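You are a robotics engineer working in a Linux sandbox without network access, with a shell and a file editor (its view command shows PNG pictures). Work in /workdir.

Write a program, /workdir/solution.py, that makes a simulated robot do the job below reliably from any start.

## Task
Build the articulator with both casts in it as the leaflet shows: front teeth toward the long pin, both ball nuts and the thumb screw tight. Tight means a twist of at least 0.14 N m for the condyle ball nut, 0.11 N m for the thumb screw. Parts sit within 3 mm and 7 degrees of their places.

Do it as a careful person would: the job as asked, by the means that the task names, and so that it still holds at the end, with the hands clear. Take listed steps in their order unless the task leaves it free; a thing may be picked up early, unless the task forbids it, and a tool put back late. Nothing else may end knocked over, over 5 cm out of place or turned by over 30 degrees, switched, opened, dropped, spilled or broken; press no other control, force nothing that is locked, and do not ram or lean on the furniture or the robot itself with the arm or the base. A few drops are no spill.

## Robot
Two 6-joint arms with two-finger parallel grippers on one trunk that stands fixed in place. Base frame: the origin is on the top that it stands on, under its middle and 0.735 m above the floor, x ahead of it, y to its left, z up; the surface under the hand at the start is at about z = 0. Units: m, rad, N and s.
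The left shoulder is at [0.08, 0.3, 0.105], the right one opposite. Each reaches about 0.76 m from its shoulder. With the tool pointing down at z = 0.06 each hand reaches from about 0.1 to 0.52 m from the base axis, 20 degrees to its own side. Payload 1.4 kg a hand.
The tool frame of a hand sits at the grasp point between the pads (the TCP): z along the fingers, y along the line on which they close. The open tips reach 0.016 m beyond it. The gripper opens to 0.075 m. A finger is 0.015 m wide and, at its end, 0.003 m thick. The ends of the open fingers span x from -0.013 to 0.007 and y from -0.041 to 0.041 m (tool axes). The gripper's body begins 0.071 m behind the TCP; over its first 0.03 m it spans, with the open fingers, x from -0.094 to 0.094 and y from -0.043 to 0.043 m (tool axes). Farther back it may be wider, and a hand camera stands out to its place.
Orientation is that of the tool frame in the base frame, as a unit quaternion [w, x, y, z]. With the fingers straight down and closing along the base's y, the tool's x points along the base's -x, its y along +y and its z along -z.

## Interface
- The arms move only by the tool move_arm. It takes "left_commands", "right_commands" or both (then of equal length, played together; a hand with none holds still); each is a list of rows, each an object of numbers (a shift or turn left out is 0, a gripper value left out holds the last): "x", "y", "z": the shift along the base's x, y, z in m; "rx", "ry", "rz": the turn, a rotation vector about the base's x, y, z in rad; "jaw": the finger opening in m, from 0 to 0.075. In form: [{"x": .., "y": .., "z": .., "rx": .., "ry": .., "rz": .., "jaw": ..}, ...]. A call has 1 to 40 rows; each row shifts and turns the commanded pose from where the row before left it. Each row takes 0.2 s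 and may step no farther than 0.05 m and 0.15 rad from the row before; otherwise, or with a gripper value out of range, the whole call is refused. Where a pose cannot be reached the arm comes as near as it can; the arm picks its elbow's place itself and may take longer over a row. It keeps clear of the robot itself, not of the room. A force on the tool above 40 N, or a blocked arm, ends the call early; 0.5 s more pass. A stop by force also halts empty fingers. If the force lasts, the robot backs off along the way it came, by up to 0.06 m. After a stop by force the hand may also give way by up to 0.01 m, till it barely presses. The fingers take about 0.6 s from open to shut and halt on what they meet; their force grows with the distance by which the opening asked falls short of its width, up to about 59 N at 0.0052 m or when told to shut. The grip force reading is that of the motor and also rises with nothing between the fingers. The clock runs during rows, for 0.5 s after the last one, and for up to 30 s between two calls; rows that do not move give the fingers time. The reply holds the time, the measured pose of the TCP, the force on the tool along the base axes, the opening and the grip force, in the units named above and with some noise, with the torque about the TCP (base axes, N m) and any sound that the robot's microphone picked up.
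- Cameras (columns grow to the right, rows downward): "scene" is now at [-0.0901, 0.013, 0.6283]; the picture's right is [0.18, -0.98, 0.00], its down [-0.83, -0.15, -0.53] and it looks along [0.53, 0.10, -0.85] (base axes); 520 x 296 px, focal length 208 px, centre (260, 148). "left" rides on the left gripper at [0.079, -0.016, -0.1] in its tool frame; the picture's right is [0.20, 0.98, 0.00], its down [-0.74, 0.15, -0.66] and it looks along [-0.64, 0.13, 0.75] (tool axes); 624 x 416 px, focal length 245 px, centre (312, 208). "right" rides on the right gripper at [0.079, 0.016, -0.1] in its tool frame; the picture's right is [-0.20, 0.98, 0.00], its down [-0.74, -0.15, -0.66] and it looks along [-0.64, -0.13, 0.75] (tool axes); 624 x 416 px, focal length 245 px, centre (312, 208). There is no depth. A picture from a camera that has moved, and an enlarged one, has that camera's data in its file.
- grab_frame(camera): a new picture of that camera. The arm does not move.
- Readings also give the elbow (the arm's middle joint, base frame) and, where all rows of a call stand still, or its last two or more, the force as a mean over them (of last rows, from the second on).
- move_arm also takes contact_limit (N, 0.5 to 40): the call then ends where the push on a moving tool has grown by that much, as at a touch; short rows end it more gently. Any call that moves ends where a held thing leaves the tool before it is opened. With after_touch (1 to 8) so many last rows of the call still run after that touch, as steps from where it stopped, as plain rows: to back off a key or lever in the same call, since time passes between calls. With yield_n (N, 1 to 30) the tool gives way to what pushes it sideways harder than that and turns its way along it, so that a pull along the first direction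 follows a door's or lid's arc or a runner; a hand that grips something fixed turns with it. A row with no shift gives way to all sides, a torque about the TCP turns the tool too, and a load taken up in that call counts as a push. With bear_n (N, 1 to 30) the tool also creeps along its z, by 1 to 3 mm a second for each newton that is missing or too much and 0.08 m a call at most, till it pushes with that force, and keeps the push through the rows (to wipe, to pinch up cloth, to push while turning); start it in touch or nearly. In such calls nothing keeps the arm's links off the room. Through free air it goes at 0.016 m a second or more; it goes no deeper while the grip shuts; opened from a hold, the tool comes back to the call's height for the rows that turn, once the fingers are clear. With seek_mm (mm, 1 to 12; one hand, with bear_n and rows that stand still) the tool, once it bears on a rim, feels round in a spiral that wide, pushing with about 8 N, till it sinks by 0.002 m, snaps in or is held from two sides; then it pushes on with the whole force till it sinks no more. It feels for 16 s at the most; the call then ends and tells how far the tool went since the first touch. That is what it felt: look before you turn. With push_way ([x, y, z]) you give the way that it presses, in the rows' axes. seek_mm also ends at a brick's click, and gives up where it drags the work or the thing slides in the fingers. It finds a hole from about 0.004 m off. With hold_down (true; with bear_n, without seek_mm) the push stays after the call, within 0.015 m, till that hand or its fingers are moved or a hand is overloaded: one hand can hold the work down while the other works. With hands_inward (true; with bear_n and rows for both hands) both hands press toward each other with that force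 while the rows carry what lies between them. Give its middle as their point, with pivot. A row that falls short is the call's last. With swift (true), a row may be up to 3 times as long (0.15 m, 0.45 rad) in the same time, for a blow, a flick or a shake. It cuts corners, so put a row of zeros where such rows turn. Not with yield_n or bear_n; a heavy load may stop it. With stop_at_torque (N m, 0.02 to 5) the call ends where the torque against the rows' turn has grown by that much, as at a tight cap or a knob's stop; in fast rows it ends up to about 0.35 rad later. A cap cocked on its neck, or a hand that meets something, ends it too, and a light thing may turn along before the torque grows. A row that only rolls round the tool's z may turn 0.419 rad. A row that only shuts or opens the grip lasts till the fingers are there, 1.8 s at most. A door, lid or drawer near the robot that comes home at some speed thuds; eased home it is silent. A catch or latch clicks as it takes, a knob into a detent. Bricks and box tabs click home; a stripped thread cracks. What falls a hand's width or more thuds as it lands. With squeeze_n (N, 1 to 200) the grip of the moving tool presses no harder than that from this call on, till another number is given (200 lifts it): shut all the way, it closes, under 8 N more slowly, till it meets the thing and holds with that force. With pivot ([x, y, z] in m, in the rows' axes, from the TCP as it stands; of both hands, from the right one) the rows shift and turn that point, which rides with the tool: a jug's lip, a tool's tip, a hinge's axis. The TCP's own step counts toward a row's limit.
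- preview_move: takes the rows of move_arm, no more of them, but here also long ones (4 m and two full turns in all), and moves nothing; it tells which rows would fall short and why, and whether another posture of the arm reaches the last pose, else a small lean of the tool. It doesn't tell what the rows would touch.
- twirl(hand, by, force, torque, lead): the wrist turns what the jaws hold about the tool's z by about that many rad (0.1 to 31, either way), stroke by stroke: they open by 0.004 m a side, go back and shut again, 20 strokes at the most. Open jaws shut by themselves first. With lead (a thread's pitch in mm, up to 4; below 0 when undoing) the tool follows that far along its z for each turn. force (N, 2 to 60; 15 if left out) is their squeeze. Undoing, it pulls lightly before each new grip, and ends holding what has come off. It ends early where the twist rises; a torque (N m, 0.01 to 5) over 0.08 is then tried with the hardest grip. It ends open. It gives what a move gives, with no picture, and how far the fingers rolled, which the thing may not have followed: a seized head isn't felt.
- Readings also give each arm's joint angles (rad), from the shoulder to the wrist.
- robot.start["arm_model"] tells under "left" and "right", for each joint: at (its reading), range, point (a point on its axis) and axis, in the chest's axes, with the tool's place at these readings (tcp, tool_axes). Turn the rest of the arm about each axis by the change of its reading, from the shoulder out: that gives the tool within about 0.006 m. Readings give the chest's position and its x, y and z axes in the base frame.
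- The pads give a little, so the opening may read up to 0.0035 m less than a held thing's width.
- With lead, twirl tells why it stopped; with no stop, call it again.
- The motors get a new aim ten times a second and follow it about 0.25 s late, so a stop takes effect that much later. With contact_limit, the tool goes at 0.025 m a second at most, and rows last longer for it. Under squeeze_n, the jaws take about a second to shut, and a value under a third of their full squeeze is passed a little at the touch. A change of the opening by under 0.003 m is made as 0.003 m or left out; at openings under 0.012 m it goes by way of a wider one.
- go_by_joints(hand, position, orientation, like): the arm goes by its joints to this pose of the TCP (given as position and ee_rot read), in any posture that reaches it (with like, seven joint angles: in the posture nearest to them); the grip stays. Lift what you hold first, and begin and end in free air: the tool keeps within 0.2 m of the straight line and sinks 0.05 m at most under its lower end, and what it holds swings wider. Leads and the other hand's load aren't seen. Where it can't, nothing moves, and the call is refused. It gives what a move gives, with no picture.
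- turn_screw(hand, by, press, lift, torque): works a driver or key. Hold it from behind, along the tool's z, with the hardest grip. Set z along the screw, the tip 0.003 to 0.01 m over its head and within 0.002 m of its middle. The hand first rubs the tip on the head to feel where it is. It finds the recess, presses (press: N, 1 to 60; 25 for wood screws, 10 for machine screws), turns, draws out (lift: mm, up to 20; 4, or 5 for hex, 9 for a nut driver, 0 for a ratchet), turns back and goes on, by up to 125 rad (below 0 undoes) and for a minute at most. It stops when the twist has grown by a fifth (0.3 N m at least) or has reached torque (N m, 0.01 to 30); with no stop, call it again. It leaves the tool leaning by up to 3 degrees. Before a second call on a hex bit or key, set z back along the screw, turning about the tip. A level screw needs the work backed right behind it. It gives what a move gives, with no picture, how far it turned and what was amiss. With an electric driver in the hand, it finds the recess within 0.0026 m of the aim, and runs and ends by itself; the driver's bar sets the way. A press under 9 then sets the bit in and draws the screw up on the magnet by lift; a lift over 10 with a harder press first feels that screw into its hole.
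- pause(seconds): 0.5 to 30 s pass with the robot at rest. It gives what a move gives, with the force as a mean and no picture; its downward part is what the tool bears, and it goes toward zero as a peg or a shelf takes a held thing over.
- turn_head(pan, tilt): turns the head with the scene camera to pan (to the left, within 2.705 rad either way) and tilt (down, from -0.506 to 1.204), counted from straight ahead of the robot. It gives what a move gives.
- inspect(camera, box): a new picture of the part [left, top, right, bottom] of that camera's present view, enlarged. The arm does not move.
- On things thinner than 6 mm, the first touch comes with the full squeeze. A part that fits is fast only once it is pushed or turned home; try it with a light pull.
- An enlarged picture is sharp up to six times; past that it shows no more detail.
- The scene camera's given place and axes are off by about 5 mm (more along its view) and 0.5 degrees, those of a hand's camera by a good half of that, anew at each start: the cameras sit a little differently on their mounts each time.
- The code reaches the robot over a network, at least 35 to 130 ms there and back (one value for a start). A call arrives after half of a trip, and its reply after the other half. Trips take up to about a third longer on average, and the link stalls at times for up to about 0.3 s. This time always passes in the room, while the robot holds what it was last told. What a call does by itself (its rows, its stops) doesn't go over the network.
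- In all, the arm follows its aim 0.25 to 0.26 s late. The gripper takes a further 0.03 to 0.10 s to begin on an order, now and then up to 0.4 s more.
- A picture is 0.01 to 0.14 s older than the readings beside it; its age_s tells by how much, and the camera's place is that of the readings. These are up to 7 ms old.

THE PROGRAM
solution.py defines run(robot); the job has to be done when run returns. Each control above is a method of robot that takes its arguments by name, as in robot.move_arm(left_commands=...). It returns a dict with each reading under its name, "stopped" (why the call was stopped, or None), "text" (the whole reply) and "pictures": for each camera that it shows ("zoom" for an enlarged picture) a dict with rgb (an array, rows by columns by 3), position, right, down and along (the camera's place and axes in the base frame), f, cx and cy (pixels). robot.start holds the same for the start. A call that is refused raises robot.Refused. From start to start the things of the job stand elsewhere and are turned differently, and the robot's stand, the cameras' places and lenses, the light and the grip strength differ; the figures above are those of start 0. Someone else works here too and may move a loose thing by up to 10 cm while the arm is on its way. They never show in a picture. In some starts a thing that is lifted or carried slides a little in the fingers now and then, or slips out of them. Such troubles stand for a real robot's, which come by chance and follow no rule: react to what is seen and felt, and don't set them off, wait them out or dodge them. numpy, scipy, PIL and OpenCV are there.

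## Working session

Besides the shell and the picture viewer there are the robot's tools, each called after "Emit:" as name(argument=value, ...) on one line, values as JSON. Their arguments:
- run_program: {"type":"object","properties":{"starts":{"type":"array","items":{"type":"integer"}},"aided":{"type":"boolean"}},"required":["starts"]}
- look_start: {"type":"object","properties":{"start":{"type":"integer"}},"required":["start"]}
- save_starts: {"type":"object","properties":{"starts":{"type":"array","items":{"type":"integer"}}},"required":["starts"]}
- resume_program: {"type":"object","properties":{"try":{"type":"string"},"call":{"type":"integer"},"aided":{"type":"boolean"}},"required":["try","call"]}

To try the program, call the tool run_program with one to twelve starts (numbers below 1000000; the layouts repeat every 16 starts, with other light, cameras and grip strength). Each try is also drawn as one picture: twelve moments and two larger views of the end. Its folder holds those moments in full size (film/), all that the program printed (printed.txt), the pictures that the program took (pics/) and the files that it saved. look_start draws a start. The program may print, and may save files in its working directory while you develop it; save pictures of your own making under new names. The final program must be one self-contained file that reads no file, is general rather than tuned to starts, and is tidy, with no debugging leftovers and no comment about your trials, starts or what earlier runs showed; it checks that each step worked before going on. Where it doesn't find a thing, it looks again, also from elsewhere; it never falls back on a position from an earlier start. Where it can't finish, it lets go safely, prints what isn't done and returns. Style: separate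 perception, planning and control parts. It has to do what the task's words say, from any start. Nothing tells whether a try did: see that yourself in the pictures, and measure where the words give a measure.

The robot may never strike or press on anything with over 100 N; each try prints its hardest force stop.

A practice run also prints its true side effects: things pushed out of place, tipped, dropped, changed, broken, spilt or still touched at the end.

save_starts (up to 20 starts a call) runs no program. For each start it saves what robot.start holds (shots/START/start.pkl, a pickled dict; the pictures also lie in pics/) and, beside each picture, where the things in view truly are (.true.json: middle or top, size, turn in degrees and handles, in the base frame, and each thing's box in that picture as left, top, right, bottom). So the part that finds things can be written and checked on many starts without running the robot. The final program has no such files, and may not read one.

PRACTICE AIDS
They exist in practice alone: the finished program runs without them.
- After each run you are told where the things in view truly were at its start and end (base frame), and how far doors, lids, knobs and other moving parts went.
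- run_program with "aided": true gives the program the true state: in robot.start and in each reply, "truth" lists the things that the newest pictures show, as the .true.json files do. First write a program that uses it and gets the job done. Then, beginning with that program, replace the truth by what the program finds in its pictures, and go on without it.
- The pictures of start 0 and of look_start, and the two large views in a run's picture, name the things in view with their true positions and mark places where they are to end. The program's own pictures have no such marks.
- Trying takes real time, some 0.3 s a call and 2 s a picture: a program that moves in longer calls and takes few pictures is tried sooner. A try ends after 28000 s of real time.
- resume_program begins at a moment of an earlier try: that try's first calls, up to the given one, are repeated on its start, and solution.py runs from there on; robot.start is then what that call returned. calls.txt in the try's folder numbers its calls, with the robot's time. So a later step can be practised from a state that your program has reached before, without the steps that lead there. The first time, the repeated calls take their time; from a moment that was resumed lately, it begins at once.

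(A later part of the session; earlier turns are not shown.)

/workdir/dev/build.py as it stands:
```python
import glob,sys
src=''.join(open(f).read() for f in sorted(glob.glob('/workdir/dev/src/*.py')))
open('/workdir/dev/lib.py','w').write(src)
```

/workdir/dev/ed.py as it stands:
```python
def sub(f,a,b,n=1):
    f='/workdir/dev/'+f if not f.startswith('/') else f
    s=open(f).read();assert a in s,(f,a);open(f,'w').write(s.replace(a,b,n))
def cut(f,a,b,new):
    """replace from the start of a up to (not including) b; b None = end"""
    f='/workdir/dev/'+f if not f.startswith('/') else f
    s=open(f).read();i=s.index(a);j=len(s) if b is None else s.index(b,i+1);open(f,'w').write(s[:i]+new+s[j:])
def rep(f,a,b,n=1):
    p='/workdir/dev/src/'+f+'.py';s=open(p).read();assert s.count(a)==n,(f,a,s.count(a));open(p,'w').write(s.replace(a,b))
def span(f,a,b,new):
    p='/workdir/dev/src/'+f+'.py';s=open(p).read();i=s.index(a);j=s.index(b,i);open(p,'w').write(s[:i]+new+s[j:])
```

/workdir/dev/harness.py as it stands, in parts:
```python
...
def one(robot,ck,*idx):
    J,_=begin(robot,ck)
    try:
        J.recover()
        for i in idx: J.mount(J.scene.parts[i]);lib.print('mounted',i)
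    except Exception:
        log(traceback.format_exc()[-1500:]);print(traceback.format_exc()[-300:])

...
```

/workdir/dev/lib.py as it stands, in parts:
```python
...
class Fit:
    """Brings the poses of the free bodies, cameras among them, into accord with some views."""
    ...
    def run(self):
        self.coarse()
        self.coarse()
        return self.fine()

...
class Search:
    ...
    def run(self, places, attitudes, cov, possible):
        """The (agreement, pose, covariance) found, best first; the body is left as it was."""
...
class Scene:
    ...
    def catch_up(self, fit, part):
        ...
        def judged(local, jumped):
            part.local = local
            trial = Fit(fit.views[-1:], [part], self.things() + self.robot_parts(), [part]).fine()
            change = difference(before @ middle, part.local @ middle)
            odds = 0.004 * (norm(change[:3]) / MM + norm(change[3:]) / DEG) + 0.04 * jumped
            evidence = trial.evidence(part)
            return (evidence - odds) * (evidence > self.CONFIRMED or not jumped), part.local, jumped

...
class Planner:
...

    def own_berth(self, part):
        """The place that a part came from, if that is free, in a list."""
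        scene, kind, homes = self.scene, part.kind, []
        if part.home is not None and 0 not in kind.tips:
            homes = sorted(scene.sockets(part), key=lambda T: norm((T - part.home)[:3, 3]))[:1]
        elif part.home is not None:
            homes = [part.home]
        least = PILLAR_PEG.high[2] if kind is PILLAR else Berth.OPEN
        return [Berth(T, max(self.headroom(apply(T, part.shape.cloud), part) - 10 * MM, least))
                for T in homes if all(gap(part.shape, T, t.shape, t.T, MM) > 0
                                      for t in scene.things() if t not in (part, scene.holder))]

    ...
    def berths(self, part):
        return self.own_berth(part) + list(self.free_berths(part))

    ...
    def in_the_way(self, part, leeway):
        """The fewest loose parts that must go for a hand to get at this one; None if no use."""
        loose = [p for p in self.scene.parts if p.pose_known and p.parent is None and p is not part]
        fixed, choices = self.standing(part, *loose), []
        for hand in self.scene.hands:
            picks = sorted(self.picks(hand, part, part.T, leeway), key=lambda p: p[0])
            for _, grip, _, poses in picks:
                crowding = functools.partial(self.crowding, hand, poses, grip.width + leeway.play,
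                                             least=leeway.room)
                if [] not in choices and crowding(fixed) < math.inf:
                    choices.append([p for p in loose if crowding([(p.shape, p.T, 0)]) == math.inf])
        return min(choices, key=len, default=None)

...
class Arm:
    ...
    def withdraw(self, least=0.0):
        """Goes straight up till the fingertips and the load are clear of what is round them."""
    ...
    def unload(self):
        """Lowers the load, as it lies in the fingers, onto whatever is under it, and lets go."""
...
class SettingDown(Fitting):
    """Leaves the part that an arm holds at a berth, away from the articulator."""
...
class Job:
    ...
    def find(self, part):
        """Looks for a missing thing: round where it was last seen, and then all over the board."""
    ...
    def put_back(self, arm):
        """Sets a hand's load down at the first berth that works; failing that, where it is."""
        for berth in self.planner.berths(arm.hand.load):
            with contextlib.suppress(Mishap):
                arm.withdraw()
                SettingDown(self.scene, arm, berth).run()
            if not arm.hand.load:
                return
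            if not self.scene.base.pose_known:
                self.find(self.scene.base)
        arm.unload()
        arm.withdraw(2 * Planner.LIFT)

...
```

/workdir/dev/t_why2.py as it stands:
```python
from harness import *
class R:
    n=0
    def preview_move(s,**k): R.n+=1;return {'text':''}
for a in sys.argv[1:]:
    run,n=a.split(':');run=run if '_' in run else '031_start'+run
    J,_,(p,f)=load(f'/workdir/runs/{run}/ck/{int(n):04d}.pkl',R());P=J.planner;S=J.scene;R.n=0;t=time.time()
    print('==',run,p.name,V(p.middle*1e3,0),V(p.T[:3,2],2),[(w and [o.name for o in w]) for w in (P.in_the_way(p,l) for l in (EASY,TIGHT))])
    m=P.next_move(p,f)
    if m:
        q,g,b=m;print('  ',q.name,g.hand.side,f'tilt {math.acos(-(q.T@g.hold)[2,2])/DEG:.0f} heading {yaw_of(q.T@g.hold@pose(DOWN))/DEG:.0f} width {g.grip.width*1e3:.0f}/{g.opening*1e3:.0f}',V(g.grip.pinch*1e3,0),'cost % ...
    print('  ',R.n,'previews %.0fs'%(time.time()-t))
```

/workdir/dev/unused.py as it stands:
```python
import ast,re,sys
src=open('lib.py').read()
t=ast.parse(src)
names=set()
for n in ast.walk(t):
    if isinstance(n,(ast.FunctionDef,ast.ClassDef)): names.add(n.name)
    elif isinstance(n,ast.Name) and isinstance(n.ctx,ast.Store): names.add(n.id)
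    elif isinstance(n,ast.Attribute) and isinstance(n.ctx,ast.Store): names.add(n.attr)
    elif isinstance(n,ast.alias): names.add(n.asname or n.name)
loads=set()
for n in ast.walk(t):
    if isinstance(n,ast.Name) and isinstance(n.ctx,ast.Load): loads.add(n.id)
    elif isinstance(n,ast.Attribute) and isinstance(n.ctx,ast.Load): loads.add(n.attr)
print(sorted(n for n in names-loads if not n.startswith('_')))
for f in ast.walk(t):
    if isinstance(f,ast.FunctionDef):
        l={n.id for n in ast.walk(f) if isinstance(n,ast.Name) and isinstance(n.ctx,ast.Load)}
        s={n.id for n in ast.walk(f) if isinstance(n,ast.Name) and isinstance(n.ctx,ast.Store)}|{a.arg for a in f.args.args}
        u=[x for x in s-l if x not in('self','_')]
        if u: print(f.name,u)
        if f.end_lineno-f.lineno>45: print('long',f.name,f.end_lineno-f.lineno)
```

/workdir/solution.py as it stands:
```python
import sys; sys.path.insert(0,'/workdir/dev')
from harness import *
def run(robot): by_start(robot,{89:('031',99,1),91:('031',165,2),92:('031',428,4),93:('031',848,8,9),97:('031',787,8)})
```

```bash
cd /workdir/dev; cat replay.py | head -60; sed -n '/    def find(/,/    def place(/p' src/j_job.py; uptime; ps aux --sort=-%cpu | head -4 | cut -c1-150
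```

```text
"""replay.py run first last : perception only, on the recorded pictures"""
from harness import *
from pics import pic,index
import re
run,first,last=sys.argv[1],int(sys.argv[2]),int(sys.argv[3])
os.makedirs(f'/tmp/rp/{run}',exist_ok=True);os.chdir(f'/tmp/rp/{run}');open('log.txt','w')
class R:
    def grab_frame(s,camera): G.n=s.n;return {'pictures':{camera:pic(run,s.n)}}
    def inspect(s,camera,box): s.n+=1;G.n=s.n;return {'pictures':{'zoom':pic(run,s.n)}}
r=R();install()
L=[l.split() for l in open(f'/workdir/runs/{run}/log.txt') if l[0].isdigit()]
cks=[int(l[0]) for l in L if 'checkpoint' in l];first=min(c for c in cks if c>=first)
ck=lambda n:load(f'/workdir/runs/{run}/ck/{n:04d}.pkl',r)
J=G.job=ck(first)[0];S=J.scene
for h in S.hands: h.camera.housing=h.links
t0=time.time();ev={}
for l in L:
    n=int(l[0])
    if n<first or n>last: continue
    if 'checkpoint' in l:
        phase=l[4];k=0;log(*l[2:])
        if phase in('recover','end'): break
        old,_,a=ck(n);part=S.parts[old.scene.parts.index(a[0])]
        nxt=ck(min([c for c in cks if c>n]))[0]
        for h,o in zip(S.hands,nxt.scene.hands): h.set_reading(o.read) if near(difference(o.read,o.chain.forward(Job.PARK[o.side])),30,30,10) else 0
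    elif n==first: continue
    elif l[2]=='m':
        h=S.hands[any(x.startswith('r=') for x in l[3:5])];h.width=float(l[l.index('w')+1])*MM
        for f in h.fingers: f.local=pose(None,[0,f.name*h.width/2,0])
        if phase=='pick' and l[3].startswith('squeeze'): S.take_up(h,part,min(part.kind.grips,key=lambda g:abs(g.width-h.width)))
        if phase=='place' and h.load and h.width>h.load_width+4*MM: h.load=None;S.add_to_base(part)
    elif l[2]=='look':
        h=S.hands[l[3]=='r'];v=int(l[4]);r.n=n-v+1
        if phase=='place' and h.load: s=.5 if k else 1.5;part.loosen(s,1.6*s);S.base.loosen(.5,.3)
        if phase=='tighten': part.doubt(resting(0.2, 0.1, 1.0, 0.3));S.base.loosen(.7,.4)
        k+=1;fit=S.look(h,part if v>1 else None,overhead=v>2);ev.setdefault(part.name,[]).append((fit.support(part)[0],fit.evidence(part)))
        if phase!='pick' and not h.load: log('== after',part.name,V(rel(part)))
print(run,n,f'{(time.time()-t0)/G.looks:.1f}s/look')
for p in S.parts:
    if p.name in ev: print(f'{p.name:14}',V(rel(p)),'support/evidence min',V(np.min(ev[p.name],0),2),'mean',V(np.mean(ev[p.name],0),2))
    def find(self, part):
        """Looks for a missing thing: round where it was last seen, and then all over the board."""
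        scene, points, seen = self.scene, list(self.stations()), 0.0
        if part.cov is not None:
            last = part.middle * [1, 1, 0]
            ring = [last + 0.07 * rot_z(a)[0] for a in np.arange(3) * math.tau / 3]
            points = [last] + ring + sorted(points, key=lambda p: norm(p - last))
        for looks, point in enumerate(points + list(self.stations() - [0.08, 0, 0]), 1):
            aside = self.chance.uniform(-0.015, 0.015, 3)
            with contextlib.suppress(Mishap):
                fit = self.look_at(self.nearest_hand(point), point + aside)
                seen = scene.find_stray(fit.views[0], part, point, seen * part.pose_known)
                if fit.trusted:
                    scene.find_kit(fit.views[0])
            if part.pose_known and (seen >= scene.SURE or looks >= 4):
                break

    def reconsider(self, part):
        """Takes a fresh look at a part that gave trouble, in case it lies another way up."""
        if part in self.scene.things() and part.parent not in self.arms:
            point = part.middle * [1, 1, 0]
            aside = self.chance.uniform(-0.03, 0.03, 3)
            fit = self.look_at(self.nearest_hand(point), point + aside)
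            self.scene.find_stray(fit.views[0], part, point)

    def take_stock(self, part):
        """Finds the base and the part at all costs; other missing things get one search each."""
        scene = self.scene
        for thing in [scene.base, scene.holder, part] + scene.parts:
            needed = thing in (scene.base, part)
            if not thing.pose_known and (needed or thing not in self.sought):
                self.find(thing)
                self.sought.add(thing)
            if needed and not thing.pose_known:
                raise Unfinished(f"the {thing.name} was not found")

    def pick(self, part, failed):
        """Takes a part up; if it cannot go to its seat from there, sets it down better for that."""
        for twin in (t for t in self.scene.things() if t.kind is part.kind and t.parent is None):
            if stands(twin.T) and not stands(part.T):
                part.stand_in(twin)
        for hand in self.arms:
            self.park(hand)
        move = self.planner.next_move(part, failed)
        if not move and part.kind is PILLAR and not stands(part.T):
            part.reverse()
            move = self.planner.next_move(part, failed)
        if not move:
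            raise Mishap(f"no hand can bring the {part.name} to its place")
        taken, grasp, berth = move
        arm = self.arms[grasp.hand]
        try:
            Picking(self.scene, arm, taken, grasp).run()
        finally:
            if taken is part and part.pose_known:
                failed.append(grasp)
        if berth:
            SettingDown(self.scene, arm, berth).run()

    def place(self, part):
 21:34:52 up 1 day, 49 min,  0 users,  load average: 0.00, 0.00, 0.00
USER       PID %CPU %MEM    VSZ   RSS TTY      STAT START   TIME COMMAND
root         1  0.6  0.3  66036 13952 ?        S<Ll Jan03   9:27 /process_api --firecracker-init --addr 0.0.0.0:2024 --max-ws-buffer-size 32768 --bloc
root      9448  0.2  0.0      0     0 ?        I    19:50   0:13 [kdamond.0]
```

```bash
cd /workdir/dev; export OMP_NUM_THREADS=1 OPENBLAS_NUM_THREADS=1; python3 - <<'E'
from ed import *
span('j_job','        for berth in self.planner.berths(arm.hand.load):','        arm.unload()','''        base = self.scene.base
        for berth in self.planner.berths(arm.hand.load):
            with contextlib.suppress(Mishap):
                arm.withdraw()
                SettingDown(self.scene, arm, berth).run()
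            if arm.hand.load and not base.pose_known:
                self.find(base)
            if not arm.hand.load:
                return
            if not base.pose_known:
                break
''')
rep('h_plan','''        """The fewest loose parts that must go for a hand to get at this one; None if no use."""
''','''        """The fewest loose parts that must go for a hand to get at this one.

        It is None where no hand could get at it even without them.
        """
''')
rep('h_plan','''    def own_berth(self, part):
        """The place that a part came from, if that is free, in a list."""''','''    def own_berths(self, part):
        """The place that a part came from, unless something else is there now."""''')
rep('h_plan','self.own_berth(part)','self.own_berths(part)')
rep('j_job','''        """Takes a part up; if it cannot go to its seat from there, sets it down better for that."""''','''        """Takes a part up for fitting; or moves it, or one in its way, to make that possible."""''')
rep('g_scene','trial = Fit(','refit = Fit(');rep('g_scene','trial.evidence','refit.evidence')
E
python3 build.py; python3 unused.py; awk 'length>100' lib.py; cp lib.py ../solution.py; cp lib.py solution_036.py; cp -r src src_036
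(python3 replay.py 031_start96 30 200 | cut -c1-120 & (cat t_scene.py | head -30; python3 t_why2.py 93:853); wait)
```

```text
[]
from fitlib import *
import sys,time
np.set_printoptions(precision=1,suppress=True,linewidth=170)
KIT={PILLAR:[(-70,365),(-70,310)],BAR:[(115,290)],TABLE:[(-79,-255)],LOWER_PLATE:[(-70,240)],LOWER_CAST:[(20,150)],WAX:[(108.3,150)],UPPER_CAST:[(-75,140)],UPPER_PLATE:[(133,-150)],UPPER_ARM:[(50.5,-310)],NUT:[(20,350),(20,295)],PIN:[(-79,-365)],SCREW:[(-79,-315)]}
class R:
    def grab_frame(s,camera): return dict(pictures={camera:s.pic})
ims=[];U=np.array([1e3]*3+[57.3]*3)
for st in map(int,sys.argv[1:]):
    log=pickle.load(open(f'/workdir/runs/008_start{st}/log.pkl','rb'));t0=time.time()
    H={s:Hand(s,log['start']) for s in('left','right')};r=R();S=Scene(r,list(H.values()))
    for s,h in H.items(): S.calibrate(h,[log['start']['pictures'][s]]);h.update(log['r'])
    pic=stitched(log['full'],log['tiles']);v=View(pic,Body('scene',None,np.eye(4),spread(5,.5),Body('h',None,camera_pose(pic))))
    ok=S.find_board(v);S.find_kit(v);miss=lambda:[p.name for p in S.parts if not p.pose_known]
    err=lambda:np.array([min(norm(apply(inverse(S.base.T),p.position)[:2]*1e3-q) for q in KIT[p.kind]) if p.pose_known else -1 for p in S.parts])
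    print(st,ok,miss(),err(),f'{time.time()-t0:.0f}s')
    for k,(side,rep,pic) in enumerate(log['shots']):
        for h in H.values(): h.update(rep)
        r.pic=pic;h=H[side];pred=h.T;t=time.time();f=S.look(h);m0=miss()
        if m0 and f.trusted: S.find_kit(f.views[0],h)
        low={b.name:round(f.agreement(b)[0],2) for b in S.things() if f.agreement(b)[1]>25 and f.agreement(b)[0]<.7}
        if st in(2,4) or low or m0: print('  ',k,side,f.trusted,difference(pred,h.T)*U,low,m0,miss(),f'{time.time()-t:.1f}s')
        if st==4: ims.append(overlay(f.views[0],f.traces,1,True))
    print('   end',err())
sheet(ims,'/workdir/pics/a.png',3)
== 031_start93 wax bite [272 189 14] [-.00 .00 1.00] [['upper cast'], []]
   upper cast left tilt 20 heading -84 width 60/74 [-3 0 18] cost 1.8 [394 292 8][.0 .0 1.0] yaw 6   8 previews 1s
031_start96 1302 0.5s/look
pillar         [-.1 -.1 .2 .3 .5 .0] support/evidence min [.90 .90] mean [0.96 .94]
pillar         [.1 -.3 .6 .2 .4 .0] support/evidence min [.90 .90] mean [0.96 .94]
cross bar      [-.2 -.1 -.2 -.2 -.4 -.1] support/evidence min [0.97 0.96] mean [0.98 0.98]
ball nut       [-61.8 350.7 -82.2 .3 -.3 .0] support/evidence min [0.96 0.96] mean [0.97 0.96]
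ball nut       [-62.0 296.2 -82.2 .4 -.4 .0] support/evidence min [0.96 0.96] mean [0.97 0.96]
```

```bash
cd /workdir; cmp solution.py dev/solution_036.py && echo same; wc -l solution.py; ls runs | tail -8; python3 -c "import ast;ast.parse(open('solution.py').read());print('ok')"; uptime
```

```text
same
2851 solution.py
031_start94
031_start95
031_start96
031_start97
032_start89
033_start91
034_start92
035_start97
ok
 21:35:46 up 1 day, 50 min,  0 users,  load average: 0.15, 0.05, 0.01
```

Emit:
run_program(starts=[98,99,100,101,102,103,104,105,106,107,108,109], aided=false)

```text
start 98: the program ran to its end; ended at 1729 s after 1248 calls; force stops 0; side effects: none; picture: runs/036_start98/film.png
truly, at the start (base frame, m): pillar middle [0.353, 0.418, 0.038], turned -100.0 degrees; pillar middle [0.343, 0.364, 0.038], turned -100.0 degrees; cross bar middle [0.521, 0.31, 0.021], turned -100.0 degrees; incisal table middle [0.231, -0.19, 0.014], turned -100.0 degrees; lower mounting plate middle [0.33, 0.295, 0.015], turned -100.0 degrees; lower cast middle [0.401, 0.19, 0.025], turned -100.0 degrees; wax bite middle [0.489, 0.174, 0.014], turned -100.0 degrees; upper cast middle [0.305, 0.198, 0.029], turned -100.0 degrees; upper mounting plate middle [0.459, -0.126, 0.021], turned -100.0 degrees; upper arm middle [0.357, -0.269, 0.025], turned -100.0 degrees; incisal pin middle [0.212, -0.3, 0.064], turned -100.0 degrees; condyle ball nut middle [0.439, 0.387, 0.023], turned -100.0 degrees; condyle ball nut middle [0.429, 0.332, 0.023], turned -100.0 degrees; thumb screw middle [0.22, -0.249, 0.038], turned -100.0 degrees; articulator base middle [0.366, 0.044, 0.055], turned -100.0 degrees; articulator work board middle [0.371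, 0.043, 0.019], turned -100.0 degrees
truly, at the end (base frame, m): pillar middle [0.445, 0.086, 0.051], turned -136.0 degrees; pillar middle [0.426, -0.022, 0.051], turned -151.0 degrees; cross bar middle [0.435, 0.033, 0.086], turned 80.0 degrees; incisal table middle [0.298, 0.056, 0.028], turned -56.0 degrees; lower cast middle [0.354, 0.046, 0.047], turned -101.0 degrees; wax bite middle [0.355, 0.046, 0.066], turned -101.0 degrees; upper cast middle [0.354, 0.046, 0.084], turned -102.0 degrees; upper mounting plate middle [0.356, 0.046, 0.106], turned -103.0 degrees; upper arm middle [0.364, 0.045, 0.119], turned -100.0 degrees; incisal pin middle [0.298, 0.057, 0.089], turned -25.0 degrees; condyle ball nut middle [0.444, 0.087, 0.106], turned -155.0 degrees; condyle ball nut middle [0.425, -0.021, 0.106], turned -153.0 degrees; thumb screw middle [0.356, 0.046, 0.121], turned -55.0 degrees

start 99: the program ran to its end; ended at 1752 s after 1303 calls; force stops 0; side effects: none; picture: runs/036_start99/film.png
truly, at the start (base frame, m): pillar middle [0.18, 0.498, 0.038], turned -81.0 degrees; pillar middle [0.188, 0.443, 0.038], turned -81.0 degrees; cross bar middle [0.374, 0.451, 0.021], turned -81.0 degrees; incisal table middle [0.263, -0.117, 0.014], turned -81.0 degrees; lower mounting plate middle [0.199, 0.374, 0.015], turned -81.0 degrees; lower cast middle [0.299, 0.298, 0.025], turned -81.0 degrees; wax bite middle [0.388, 0.312, 0.014], turned -81.0 degrees; upper cast middle [0.207, 0.274, 0.029], turned -81.0 degrees; upper mounting plate middle [0.458, 0.019, 0.021], turned -81.0 degrees; upper arm middle [0.408, -0.15, 0.025], turned -81.0 degrees; incisal pin middle [0.28, -0.226, 0.064], turned -81.0 degrees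; condyle ball nut middle [0.271, 0.496, 0.023], turned -81.0 degrees; condyle ball nut middle [0.279, 0.442, 0.023], turned -81.0 degrees; thumb screw middle [0.272, -0.176, 0.038], turned -81.0 degrees
truly, at the end (base frame, m): pillar middle [0.375, 0.216, 0.051], turned -159.0 degrees; pillar middle [0.393, 0.106, 0.051], turned 168.0 degrees; cross bar middle [0.384, 0.162, 0.086], turned 99.0 degrees; incisal table middle [0.247, 0.14, 0.028], turned -85.0 degrees; lower cast middle [0.302, 0.147, 0.047], turned -82.0 degrees; wax bite middle [0.303, 0.148, 0.066], turned -83.0 degrees; upper cast middle [0.303, 0.149, 0.084], turned -84.0 degrees; upper mounting plate middle [0.305, 0.149, 0.106], turned -85.0 degrees; upper arm middle [0.312, 0.151, 0.119], turned -82.0 degrees; incisal pin middle [0.246, 0.14, 0.089], turned -20.0 degrees; condyle ball nut middle [0.375, 0.215, 0.106], turned -139.0 degrees; condyle ball nut middle [0.392, 0.107, 0.106], turned -82.0 degrees; thumb screw middle [0.305, 0.149, 0.121], turned -105.0 degrees
Trying again: the ball nut is not where it was.

start 100: the program ran to its end; ended at 1755 s after 1304 calls; force stops 0; side effects: none; picture: runs/036_start100/film.png
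truly, at the start (base frame, m): pillar middle [0.159, 0.531, 0.038], turned -77.0 degrees; pillar middle [0.171, 0.477, 0.038], turned -77.0 degrees; cross bar middle [0.356, 0.498, 0.021], turned -77.0 degrees; incisal table middle [0.284, -0.076, 0.014], turned -77.0 degrees; lower mounting plate middle [0.186, 0.409, 0.015], turned -77.0 degrees; lower cast middle [0.291, 0.34, 0.025], turned -77.0 degrees; wax bite middle [0.379, 0.36, 0.014], turned -77.0 degrees; upper cast middle [0.201, 0.31, 0.029], turned -77.0 degrees; upper mounting plate middle [0.469, 0.072, 0.021], turned -77.0 degrees; upper arm middle [0.43, -0.1, 0.025], turned -77.0 degrees; incisal pin middle [0.309, -0.184, 0.064], turned -77.0 degrees; condyle ball nut middle [0.25, 0.536, 0.023], turned -77.0 degrees; condyle ball nut middle [0.262, 0.482, 0.023], turned -77.0 degrees; thumb screw middle [0.297, -0.135, 0.038], turned -77.0 degrees; articulator base middle [0.317, 0.192, 0.055], turned -77.0 degrees; articulator work board middle [0.321, 0.193, 0.019], turned -77.0 degrees
truly, at the end (base frame, m): pillar middle [0.374, 0.262, 0.051], turned -142.0 degrees; pillar middle [0.398, 0.155, 0.051], turned -176.0 degrees; cross bar middle [0.386, 0.209, 0.086], turned 103.0 degrees; incisal table middle [0.249, 0.178, 0.028], turned -16.0 degrees; lower cast middle [0.305, 0.191, 0.047], turned -79.0 degrees; wax bite middle [0.305, 0.192, 0.066], turned -80.0 degrees; upper cast middle [0.305, 0.192, 0.084], turned -81.0 degrees; upper mounting plate middle [0.307, 0.193, 0.106], turned -81.0 degrees; upper arm middle [0.315, 0.194, 0.119], turned -78.0 degrees; incisal pin middle [0.249, 0.179, 0.089], turned -31.0 degrees; condyle ball nut middle [0.373, 0.262, 0.106], turned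 -135.0 degrees; condyle ball nut middle [0.397, 0.155, 0.106], turned -152.0 degrees; thumb screw middle [0.307, 0.193, 0.121], turned -70.0 degrees

start 101: the program ran to its end; ended at 1894 s after 1316 calls; force stops 0; side effects: none; picture: runs/036_start101/film.png
truly, at the start (base frame, m): pillar middle [0.245, 0.488, 0.038], turned -89.0 degrees; pillar middle [0.246, 0.433, 0.038], turned -89.0 degrees; cross bar middle [0.431, 0.416, 0.021], turned -89.0 degrees; incisal table middle [0.246, -0.132, 0.014], turned -89.0 degrees; lower mounting plate middle [0.247, 0.363, 0.015], turned -89.0 degrees; lower cast middle [0.337, 0.275, 0.025], turned -89.0 degrees; wax bite middle [0.427, 0.277, 0.014], turned -89.0 degrees; upper cast middle [0.242, 0.263, 0.029], turned -89.0 degrees; upper mounting plate middle [0.457, -0.023, 0.021], turned -89.0 degrees; upper arm middle [0.384, -0.185, 0.025], turned -89.0 degrees; incisal pin middle [0.248, -0.243, 0.064], turned -89.0 degrees; condyle ball nut middle [0.335, 0.475, 0.023], turned -89.0 degrees; condyle ball nut middle [0.336, 0.42, 0.023], turned -89.0 degrees; thumb screw middle [0.247, -0.192, 0.038], turned -89.0 degrees; articulator work board middle [0.336, 0.125, 0.019], turned -89.0 degrees; articulator base middle [0.332, 0.125, 0.055], turned -89.0 degrees
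truly, at the end (base frame, m): pillar middle [0.402, 0.183, 0.051], turned -150.0 degrees; pillar middle [0.404, 0.073, 0.051], turned -147.0 degrees; cross bar middle [0.403, 0.128, 0.086], turned 91.0 degrees; incisal table middle [0.264, 0.125, 0.028], turned -68.0 degrees; lower cast middle [0.321, 0.126, 0.047], turned -91.0 degrees; wax bite middle [0.321, 0.127, 0.066], turned -91.0 degrees; upper cast middle [0.32, 0.127, 0.084], turned -93.0 degrees; upper mounting plate middle [0.322, 0.127, 0.106], turned -93.0 degrees; upper arm middle [0.33, 0.127, 0.119], turned -90.0 degrees; incisal pin middle [0.264, 0.126, 0.089], turned -44.0 degrees; condyle ball nut middle [0.401, 0.183, 0.106], turned -159.0 degrees; condyle ball nut middle [0.404, 0.073, 0.106], turned -160.0 degrees; thumb screw middle [0.322, 0.127, 0.121], turned -106.0 degrees

start 102: the program ran to its end; ended at 1849 s after 1333 calls; force stops 0; side effects: none; picture: runs/036_start102/film.png
truly, at the start (base frame, m): pillar middle [0.202, 0.482, 0.038], turned -82.0 degrees; cross bar middle [0.396, 0.435, 0.021], turned -82.0 degrees; incisal table middle [0.283, -0.133, 0.014], turned -82.0 degrees; lower mounting plate middle [0.221, 0.359, 0.015], turned -82.0 degrees; lower cast middle [0.321, 0.282, 0.025], turned -82.0 degrees; wax bite middle [0.41, 0.296, 0.014], turned -82.0 degrees; upper cast middle [0.228, 0.259, 0.029], turned -82.0 degrees; upper mounting plate middle [0.478, 0.002, 0.021], turned -82.0 degrees; upper arm middle [0.427, -0.167, 0.025], turned -82.0 degrees; incisal pin middle [0.297, -0.24, 0.064], turned -82.0 degrees; condyle ball nut middle [0.294, 0.481, 0.023], turned -82.0 degrees; condyle ball nut middle [0.302, 0.426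, 0.023], turned -82.0 degrees; thumb screw middle [0.291, -0.192, 0.038], turned -82.0 degrees; articulator base middle [0.335, 0.133, 0.055], turned -82.0 degrees; articulator work board middle [0.34, 0.134, 0.019], turned -82.0 degrees; leaflet middle [0.607, 0.158, 0.133], turned -81.0 degrees
truly, at the end (base frame, m): pillar middle [0.397, 0.198, 0.051], turned -152.0 degrees; pillar middle [0.413, 0.089, 0.051], turned 168.0 degrees; cross bar middle [0.404, 0.144, 0.086], turned 98.0 degrees; incisal table middle [0.267, 0.123, 0.028], turned -84.0 degrees; lower cast middle [0.323, 0.132, 0.047], turned -83.0 degrees; wax bite middle [0.324, 0.133, 0.066], turned -84.0 degrees; upper cast middle [0.324, 0.133, 0.084], turned -85.0 degrees; upper mounting plate middle [0.326, 0.133, 0.106], turned -86.0 degrees; upper arm middle [0.333, 0.134, 0.119], turned -82.0 degrees; incisal pin middle [0.267, 0.125, 0.089], turned -36.0 degrees; condyle ball nut middle [0.397, 0.198, 0.106], turned -141.0 degrees; condyle ball nut middle [0.413, 0.089, 0.106], turned -137.0 degrees; thumb screw middle [0.326, 0.133, 0.121], turned -78.0 degrees

start 103: the program ran to its end; ended at 1872 s after 1285 calls; force stops 0; side effects: none; picture: runs/036_start103/film.png
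truly, at the start (base frame, m): pillar middle [0.348, 0.393, 0.038], turned -100.0 degrees; pillar middle [0.338, 0.339, 0.038], turned -100.0 degrees; cross bar middle [0.517, 0.288, 0.021], turned -100.0 degrees; incisal table middle [0.231, -0.216, 0.014], turned -100.0 degrees; lower mounting plate middle [0.326, 0.27, 0.015], turned -100.0 degrees; lower cast middle [0.397, 0.166, 0.025], turned -100.0 degrees; wax bite middle [0.486, 0.151, 0.014], turned -100.0 degrees; upper cast middle [0.302, 0.173, 0.029], turned -100.0 degrees; upper mounting plate middle [0.459, -0.149, 0.021], turned -100.0 degrees; upper arm middle [0.357, -0.294, 0.025], turned -100.0 degrees; incisal pin middle [0.213, -0.325, 0.064], turned -100.0 degrees; condyle ball nut middle [0.434, 0.363, 0.023], turned -100.0 degrees; condyle ball nut middle [0.424, 0.309, 0.023], turned -100.0 degrees; thumb screw middle [0.221, -0.275, 0.038], turned -100.0 degrees; articulator base middle [0.364, 0.02, 0.055], turned -100.0 degrees; articulator work board middle [0.368, 0.019, 0.019], turned -100.0 degrees
truly, at the end (base frame, m): pillar middle [0.423, -0.047, 0.051], turned -155.0 degrees; pillar middle [0.443, 0.061, 0.051], turned -136.0 degrees; cross bar middle [0.432, 0.007, 0.086], turned 79.0 degrees; incisal table middle [0.296, 0.033, 0.028], turned -76.0 degrees; lower cast middle [0.353, 0.022, 0.047], turned -102.0 degrees; wax bite middle [0.353, 0.022, 0.066], turned -102.0 degrees; upper cast middle [0.352, 0.022, 0.084], turned -103.0 degrees; upper mounting plate middle [0.354, 0.022, 0.106], turned -104.0 degrees; upper arm middle [0.362, 0.021, 0.119], turned -101.0 degrees; incisal pin middle [0.295, 0.034, 0.089], turned 6.0 degrees; condyle ball nut middle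 [0.423, -0.047, 0.106], turned -159.0 degrees; condyle ball nut middle [0.443, 0.061, 0.106], turned -139.0 degrees; thumb screw middle [0.354, 0.022, 0.121], turned -7.0 degrees
Trying again: the lower cast is not where it was.

start 104: the program ran to its end; ended at 1689 s after 1196 calls; force stops 0; side effects: none; picture: runs/036_start104/film.png
truly, at the start (base frame, m): cross bar middle [0.446, 0.397, 0.021], turned -91.0 degrees; incisal table middle [0.243, -0.145, 0.014], turned -91.0 degrees; lower mounting plate middle [0.26, 0.35, 0.015], turned -91.0 degrees; lower cast middle [0.347, 0.258, 0.025], turned -91.0 degrees; wax bite middle [0.437, 0.257, 0.014], turned -91.0 degrees; upper cast middle [0.252, 0.25, 0.029], turned -91.0 degrees; upper mounting plate middle [0.457, -0.044, 0.021], turned -91.0 degrees; upper arm middle [0.38, -0.202, 0.025], turned -91.0 degrees; incisal pin middle [0.242, -0.256, 0.064], turned -91.0 degrees; condyle ball nut middle [0.352, 0.458, 0.023], turned -91.0 degrees; condyle ball nut middle [0.351, 0.403, 0.023], turned -91.0 degrees; thumb screw middle [0.242, -0.205, 0.038], turned -91.0 degrees; articulator base middle [0.337, 0.108, 0.055], turned -91.0 degrees; articulator work board middle [0.342, 0.108, 0.019], turned -91.0 degrees; leaflet middle [0.605, 0.082, 0.133], turned -90.0 degrees
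truly, at the end (base frame, m): pillar middle [0.408, 0.164, 0.051], turned -171.0 degrees; pillar middle [0.407, 0.054, 0.051], turned -151.0 degrees; cross bar middle [0.407, 0.109, 0.086], turned 90.0 degrees; incisal table middle [0.268, 0.109, 0.028], turned -42.0 degrees; lower cast middle [0.326, 0.109, 0.047], turned -92.0 degrees; wax bite middle [0.326, 0.11, 0.066], turned -92.0 degrees; upper cast middle [0.325, 0.11, 0.084], turned -93.0 degrees; upper mounting plate middle [0.327, 0.111, 0.106], turned -94.0 degrees; upper arm middle [0.335, 0.11, 0.119], turned -91.0 degrees; incisal pin middle [0.268, 0.111, 0.089], turned -14.0 degrees; condyle ball nut middle [0.408, 0.164, 0.106], turned -142.0 degrees; condyle ball nut middle [0.407, 0.054, 0.106], turned -150.0 degrees; thumb screw middle [0.327, 0.111, 0.121], turned -70.0 degrees

start 105: the program ran to its end; ended at 1700 s after 1204 calls; force stops 0; side effects: none; picture: runs/036_start105/film.png
truly, at the start (base frame, m): pillar middle [0.323, 0.446, 0.038], turned -100.0 degrees; pillar middle [0.313, 0.392, 0.038], turned -100.0 degrees; cross bar middle [0.492, 0.339, 0.021], turned -100.0 degrees; incisal table middle [0.203, -0.162, 0.014], turned -100.0 degrees; lower mounting plate middle [0.301, 0.323, 0.015], turned -100.0 degrees; lower cast middle [0.371, 0.219, 0.025], turned -100.0 degrees; wax bite middle [0.46, 0.203, 0.014], turned -100.0 degrees; upper cast middle [0.276, 0.226, 0.029], turned -100.0 degrees; upper mounting plate middle [0.431, -0.097, 0.021], turned -100.0 degrees; upper arm middle [0.329, -0.241, 0.025], turned -100.0 degrees; incisal pin middle [0.184, -0.272, 0.064], turned -100.0 degrees; condyle ball nut middle [0.409,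 0.415, 0.023], turned -100.0 degrees; condyle ball nut middle [0.399, 0.361, 0.023], turned -100.0 degrees; thumb screw middle [0.193, -0.221, 0.038], turned -100.0 degrees; articulator base middle [0.338, 0.072, 0.055], turned -100.0 degrees; articulator work board middle [0.342, 0.072, 0.019], turned -100.0 degrees
truly, at the end (base frame, m): pillar middle [0.416, 0.114, 0.051], turned -159.0 degrees; pillar middle [0.397, 0.005, 0.051], turned -154.0 degrees; cross bar middle [0.406, 0.06, 0.086], turned 79.0 degrees; incisal table middle [0.269, 0.085, 0.028], turned -100.0 degrees; lower cast middle [0.325, 0.074, 0.047], turned -101.0 degrees; wax bite middle [0.326, 0.075, 0.066], turned -102.0 degrees; upper cast middle [0.326, 0.075, 0.084], turned -104.0 degrees; upper mounting plate middle [0.328, 0.075, 0.106], turned -105.0 degrees; upper arm middle [0.335, 0.074, 0.119], turned -101.0 degrees; incisal pin middle [0.269, 0.086, 0.089], turned -85.0 degrees; condyle ball nut middle [0.416, 0.114, 0.106], turned -167.0 degrees; condyle ball nut middle [0.396, 0.006, 0.106], turned -157.0 degrees; thumb screw middle [0.328, 0.075, 0.121], turned -116.0 degrees

start 106: the program ran to its end; ended at 2082 s after 1519 calls; force stops 0; side effects: none; picture: runs/036_start106/film.png
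truly, at the start (base frame, m): pillar middle [0.154, 0.513, 0.038], turned -78.0 degrees; pillar middle [0.165, 0.459, 0.038], turned -78.0 degrees; cross bar middle [0.35, 0.477, 0.021], turned -78.0 degrees; incisal table middle [0.27, -0.096, 0.014], turned -78.0 degrees; lower cast middle [0.284, 0.32, 0.025], turned -78.0 degrees; wax bite middle [0.372, 0.339, 0.014], turned -78.0 degrees; upper cast middle [0.193, 0.291, 0.029], turned -78.0 degrees; upper mounting plate middle [0.457, 0.05, 0.021], turned -78.0 degrees; upper arm middle [0.416, -0.122, 0.025], turned -78.0 degrees; incisal pin middle [0.293, -0.205, 0.064], turned -78.0 degrees; condyle ball nut middle [0.245, 0.517, 0.023], turned -78.0 degrees; thumb screw middle [0.282, -0.155, 0.038], turned -78.0 degrees; articulator base middle [0.307, 0.172, 0.055], turned -78.0 degrees; leaflet middle [0.562, 0.236, 0.133], turned -78.0 degrees; articulator work board middle [0.311, 0.173, 0.019], turned -78.0 degrees
truly, at the end (base frame, m): pillar middle [0.387, 0.134, 0.051], turned -177.0 degrees; pillar middle [0.364, 0.242, 0.051], turned -177.0 degrees; cross bar middle [0.375, 0.188, 0.086], turned 102.0 degrees; incisal table middle [0.239, 0.159, 0.028], turned -59.0 degrees; lower cast middle [0.295, 0.172, 0.047], turned -77.0 degrees; wax bite middle [0.296, 0.172, 0.066], turned -79.0 degrees; upper cast middle [0.295, 0.172, 0.084], turned -81.0 degrees; upper mounting plate middle [0.297, 0.173, 0.106], turned -82.0 degrees; upper arm middle [0.305, 0.174, 0.119], turned -79.0 degrees; incisal pin middle [0.239, 0.161, 0.089], turned -64.0 degrees; condyle ball nut middle [0.364, 0.242, 0.106], turned -154.0 degrees; condyle ball nut middle [0.387, 0.134, 0.106], turned -165.0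 degrees; thumb screw middle [0.297, 0.173, 0.121], turned -83.0 degrees
Trying again: the upper cast doesn't go on.

start 107: the program ran to its end; ended at 1919 s after 1350 calls; force stops 1, the hardest at 66 N; side effects: none; picture: runs/036_start107/film.png
truly, at the start (base frame, m): pillar middle [0.209, 0.507, 0.038], turned -83.0 degrees; pillar middle [0.216, 0.452, 0.038], turned -83.0 degrees; cross bar middle [0.402, 0.454, 0.021], turned -83.0 degrees; incisal table middle [0.273, -0.11, 0.014], turned -83.0 degrees; lower mounting plate middle [0.224, 0.383, 0.015], turned -83.0 degrees; lower cast middle [0.322, 0.304, 0.025], turned -83.0 degrees; wax bite middle [0.412, 0.315, 0.014], turned -83.0 degrees; upper cast middle [0.229, 0.283, 0.029], turned -83.0 degrees; upper mounting plate middle [0.472, 0.02, 0.021], turned -83.0 degrees; upper arm middle [0.417, -0.148, 0.025], turned -83.0 degrees; incisal pin middle [0.287, -0.22, 0.064], turned -83.0 degrees; condyle ball nut middle [0.3, 0.503, 0.023], turned -83.0 degrees; condyle ball nut middle [0.307, 0.448, 0.023], turned -83.0 degrees; thumb screw middle [0.28, -0.169, 0.038], turned -83.0 degrees
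truly, at the end (base frame, m): pillar middle [0.401, 0.214, 0.051], turned -145.0 degrees; pillar middle [0.408, 0.104, 0.051], turned -142.0 degrees; cross bar middle [0.405, 0.159, 0.086], turned 94.0 degrees; incisal table middle [0.265, 0.15, 0.028], turned -51.0 degrees; lower cast middle [0.323, 0.154, 0.047], turned -87.0 degrees; wax bite middle [0.323, 0.154, 0.066], turned -87.0 degrees; upper cast middle [0.323, 0.154, 0.084], turned -89.0 degrees; upper mounting plate middle [0.325, 0.154, 0.106], turned -90.0 degrees; upper arm middle [0.332, 0.155, 0.119], turned -87.0 degrees; incisal pin middle [0.265, 0.151, 0.089], turned -57.0 degrees; condyle ball nut middle [0.4, 0.214, 0.106], turned -128.0 degrees; condyle ball nut middle [0.408, 0.104, 0.106], turned -148.0 degrees; thumb screw middle [0.325, 0.154, 0.121], turned -103.0 degrees
Trying again: the left arm stopped short.
Trying again: the upper arm doesn't sit right.

start 108: the program ran to its end; ended at 1766 s after 1301 calls; force stops 0; side effects: none; picture: runs/036_start108/film.png
truly, at the start (base frame, m): pillar middle [0.237, 0.487, 0.038], turned -85.0 degrees; cross bar middle [0.429, 0.429, 0.021], turned -85.0 degrees; incisal table middle [0.283, -0.131, 0.014], turned -85.0 degrees; lower mounting plate middle [0.249, 0.363, 0.015], turned -85.0 degrees; lower cast middle [0.345, 0.281, 0.025], turned -85.0 degrees; wax bite middle [0.434, 0.29, 0.014], turned -85.0 degrees; upper cast middle [0.251, 0.263, 0.029], turned -85.0 degrees; upper mounting plate middle [0.486, -0.007, 0.021], turned -85.0 degrees; upper arm middle [0.426, -0.173, 0.025], turned -85.0 degrees; incisal pin middle [0.294, -0.239, 0.064], turned -84.0 degrees; condyle ball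 nut middle [0.328, 0.48, 0.023], turned -85.0 degrees; condyle ball nut middle [0.333, 0.426, 0.023], turned -85.0 degrees; thumb screw middle [0.289, -0.191, 0.038], turned -85.0 degrees; articulator base middle [0.351, 0.131, 0.055], turned -85.0 degrees; articulator work board middle [0.355, 0.131, 0.019], turned -85.0 degrees; leaflet middle [0.612, 0.145, 0.133], turned -85.0 degrees
truly, at the end (base frame, m): pillar middle [0.417, 0.193, 0.051], turned -158.0 degrees; pillar middle [0.427, 0.083, 0.051], turned -143.0 degrees; cross bar middle [0.422, 0.139, 0.086], turned 95.0 degrees; incisal table middle [0.283, 0.125, 0.028], turned -68.0 degrees; lower cast middle [0.339, 0.131, 0.047], turned -86.0 degrees; wax bite middle [0.34, 0.132, 0.066], turned -87.0 degrees; upper cast middle [0.34, 0.132, 0.084], turned -88.0 degrees; upper mounting plate middle [0.342, 0.133, 0.106], turned -89.0 degrees; upper arm middle [0.35, 0.133, 0.119], turned -86.0 degrees; incisal pin middle [0.282, 0.128, 0.089], turned -51.0 degrees; condyle ball nut middle [0.426, 0.083, 0.106], turned -132.0 degrees; condyle ball nut middle [0.417, 0.193, 0.106], turned -116.0 degrees; thumb screw middle [0.342, 0.133, 0.121], turned -101.0 degrees

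start 109: the program ran to its end; ended at 1947 s after 1325 calls; force stops 0; side effects: none; picture: runs/036_start109/film.png
truly, at the start (base frame, m): pillar middle [0.228, 0.485, 0.038], turned -84.0 degrees; cross bar middle [0.42, 0.429, 0.021], turned -84.0 degrees; incisal table middle [0.28, -0.133, 0.014], turned -84.0 degrees; lower mounting plate middle [0.241, 0.361, 0.015], turned -84.0 degrees; lower cast middle [0.337, 0.28, 0.025], turned -84.0 degrees; wax bite middle [0.427, 0.289, 0.014], turned -84.0 degrees; upper cast middle [0.244, 0.26, 0.029], turned -84.0 degrees; upper mounting plate middle [0.482, -0.007, 0.021], turned -84.0 degrees; upper arm middle [0.423, -0.174, 0.025], turned -84.0 degrees; incisal pin middle [0.292, -0.243, 0.064], turned -84.0 degrees; condyle ball nut middle [0.319, 0.479, 0.023], turned -84.0 degrees; condyle ball nut middle [0.325, 0.424, 0.023], turned -84.0 degrees; thumb screw middle [0.286, -0.193, 0.038], turned -84.0 degrees; articulator base middle [0.345, 0.13, 0.055], turned -84.0 degrees; articulator work board middle [0.349, 0.13, 0.019], turned -84.0 degrees; leaflet middle [0.609, 0.191, 0.133], turned -87.0 degrees
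truly, at the end (base frame, m): pillar middle [0.409, 0.196, 0.051], turned -150.0 degrees; pillar middle [0.424, 0.087, 0.051], turned -138.0 degrees; cross bar middle [0.416, 0.142, 0.086], turned 97.0 degrees; incisal table middle [0.278, 0.123, 0.028], turned -93.0 degrees; lower cast middle [0.335, 0.13, 0.047], turned -84.0 degrees; wax bite middle [0.335, 0.131, 0.066], turned -85.0 degrees; upper cast middle [0.334, 0.131, 0.084], turned -86.0 degrees; upper mounting plate middle [0.336, 0.132, 0.106], turned -87.0 degrees; upper arm middle [0.344, 0.133, 0.119], turned -83.0 degrees; incisal pin middle [0.278, 0.124, 0.089], turned -21.0 degrees; condyle ball nut middle [0.423, 0.087, 0.106], turned -155.0 degrees; condyle ball nut middle [0.409, 0.196, 0.106], turned -124.0 degrees; thumb screw middle [0.336, 0.132, 0.121], turned -65.0 degrees
Trying again: the ball nut is not where it was.
```

```bash
cd /workdir/runs/036_start107; ls; cat printed.txt; wc -l calls.txt; grep -n -i -E "stop|force" calls.txt | head -40; head -5 calls.txt
```

```text
calls.txt
film
film.png
pics
printed.txt
solution.py
Trying again: the left arm stopped short.
Trying again: the upper arm doesn't sit right.
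1350 calls.txt
1 3.4 s move_arm
2 6.1 s move_arm
3 7.3 s turn_head
4 7.4 s grab_frame
5 7.5 s inspect
```

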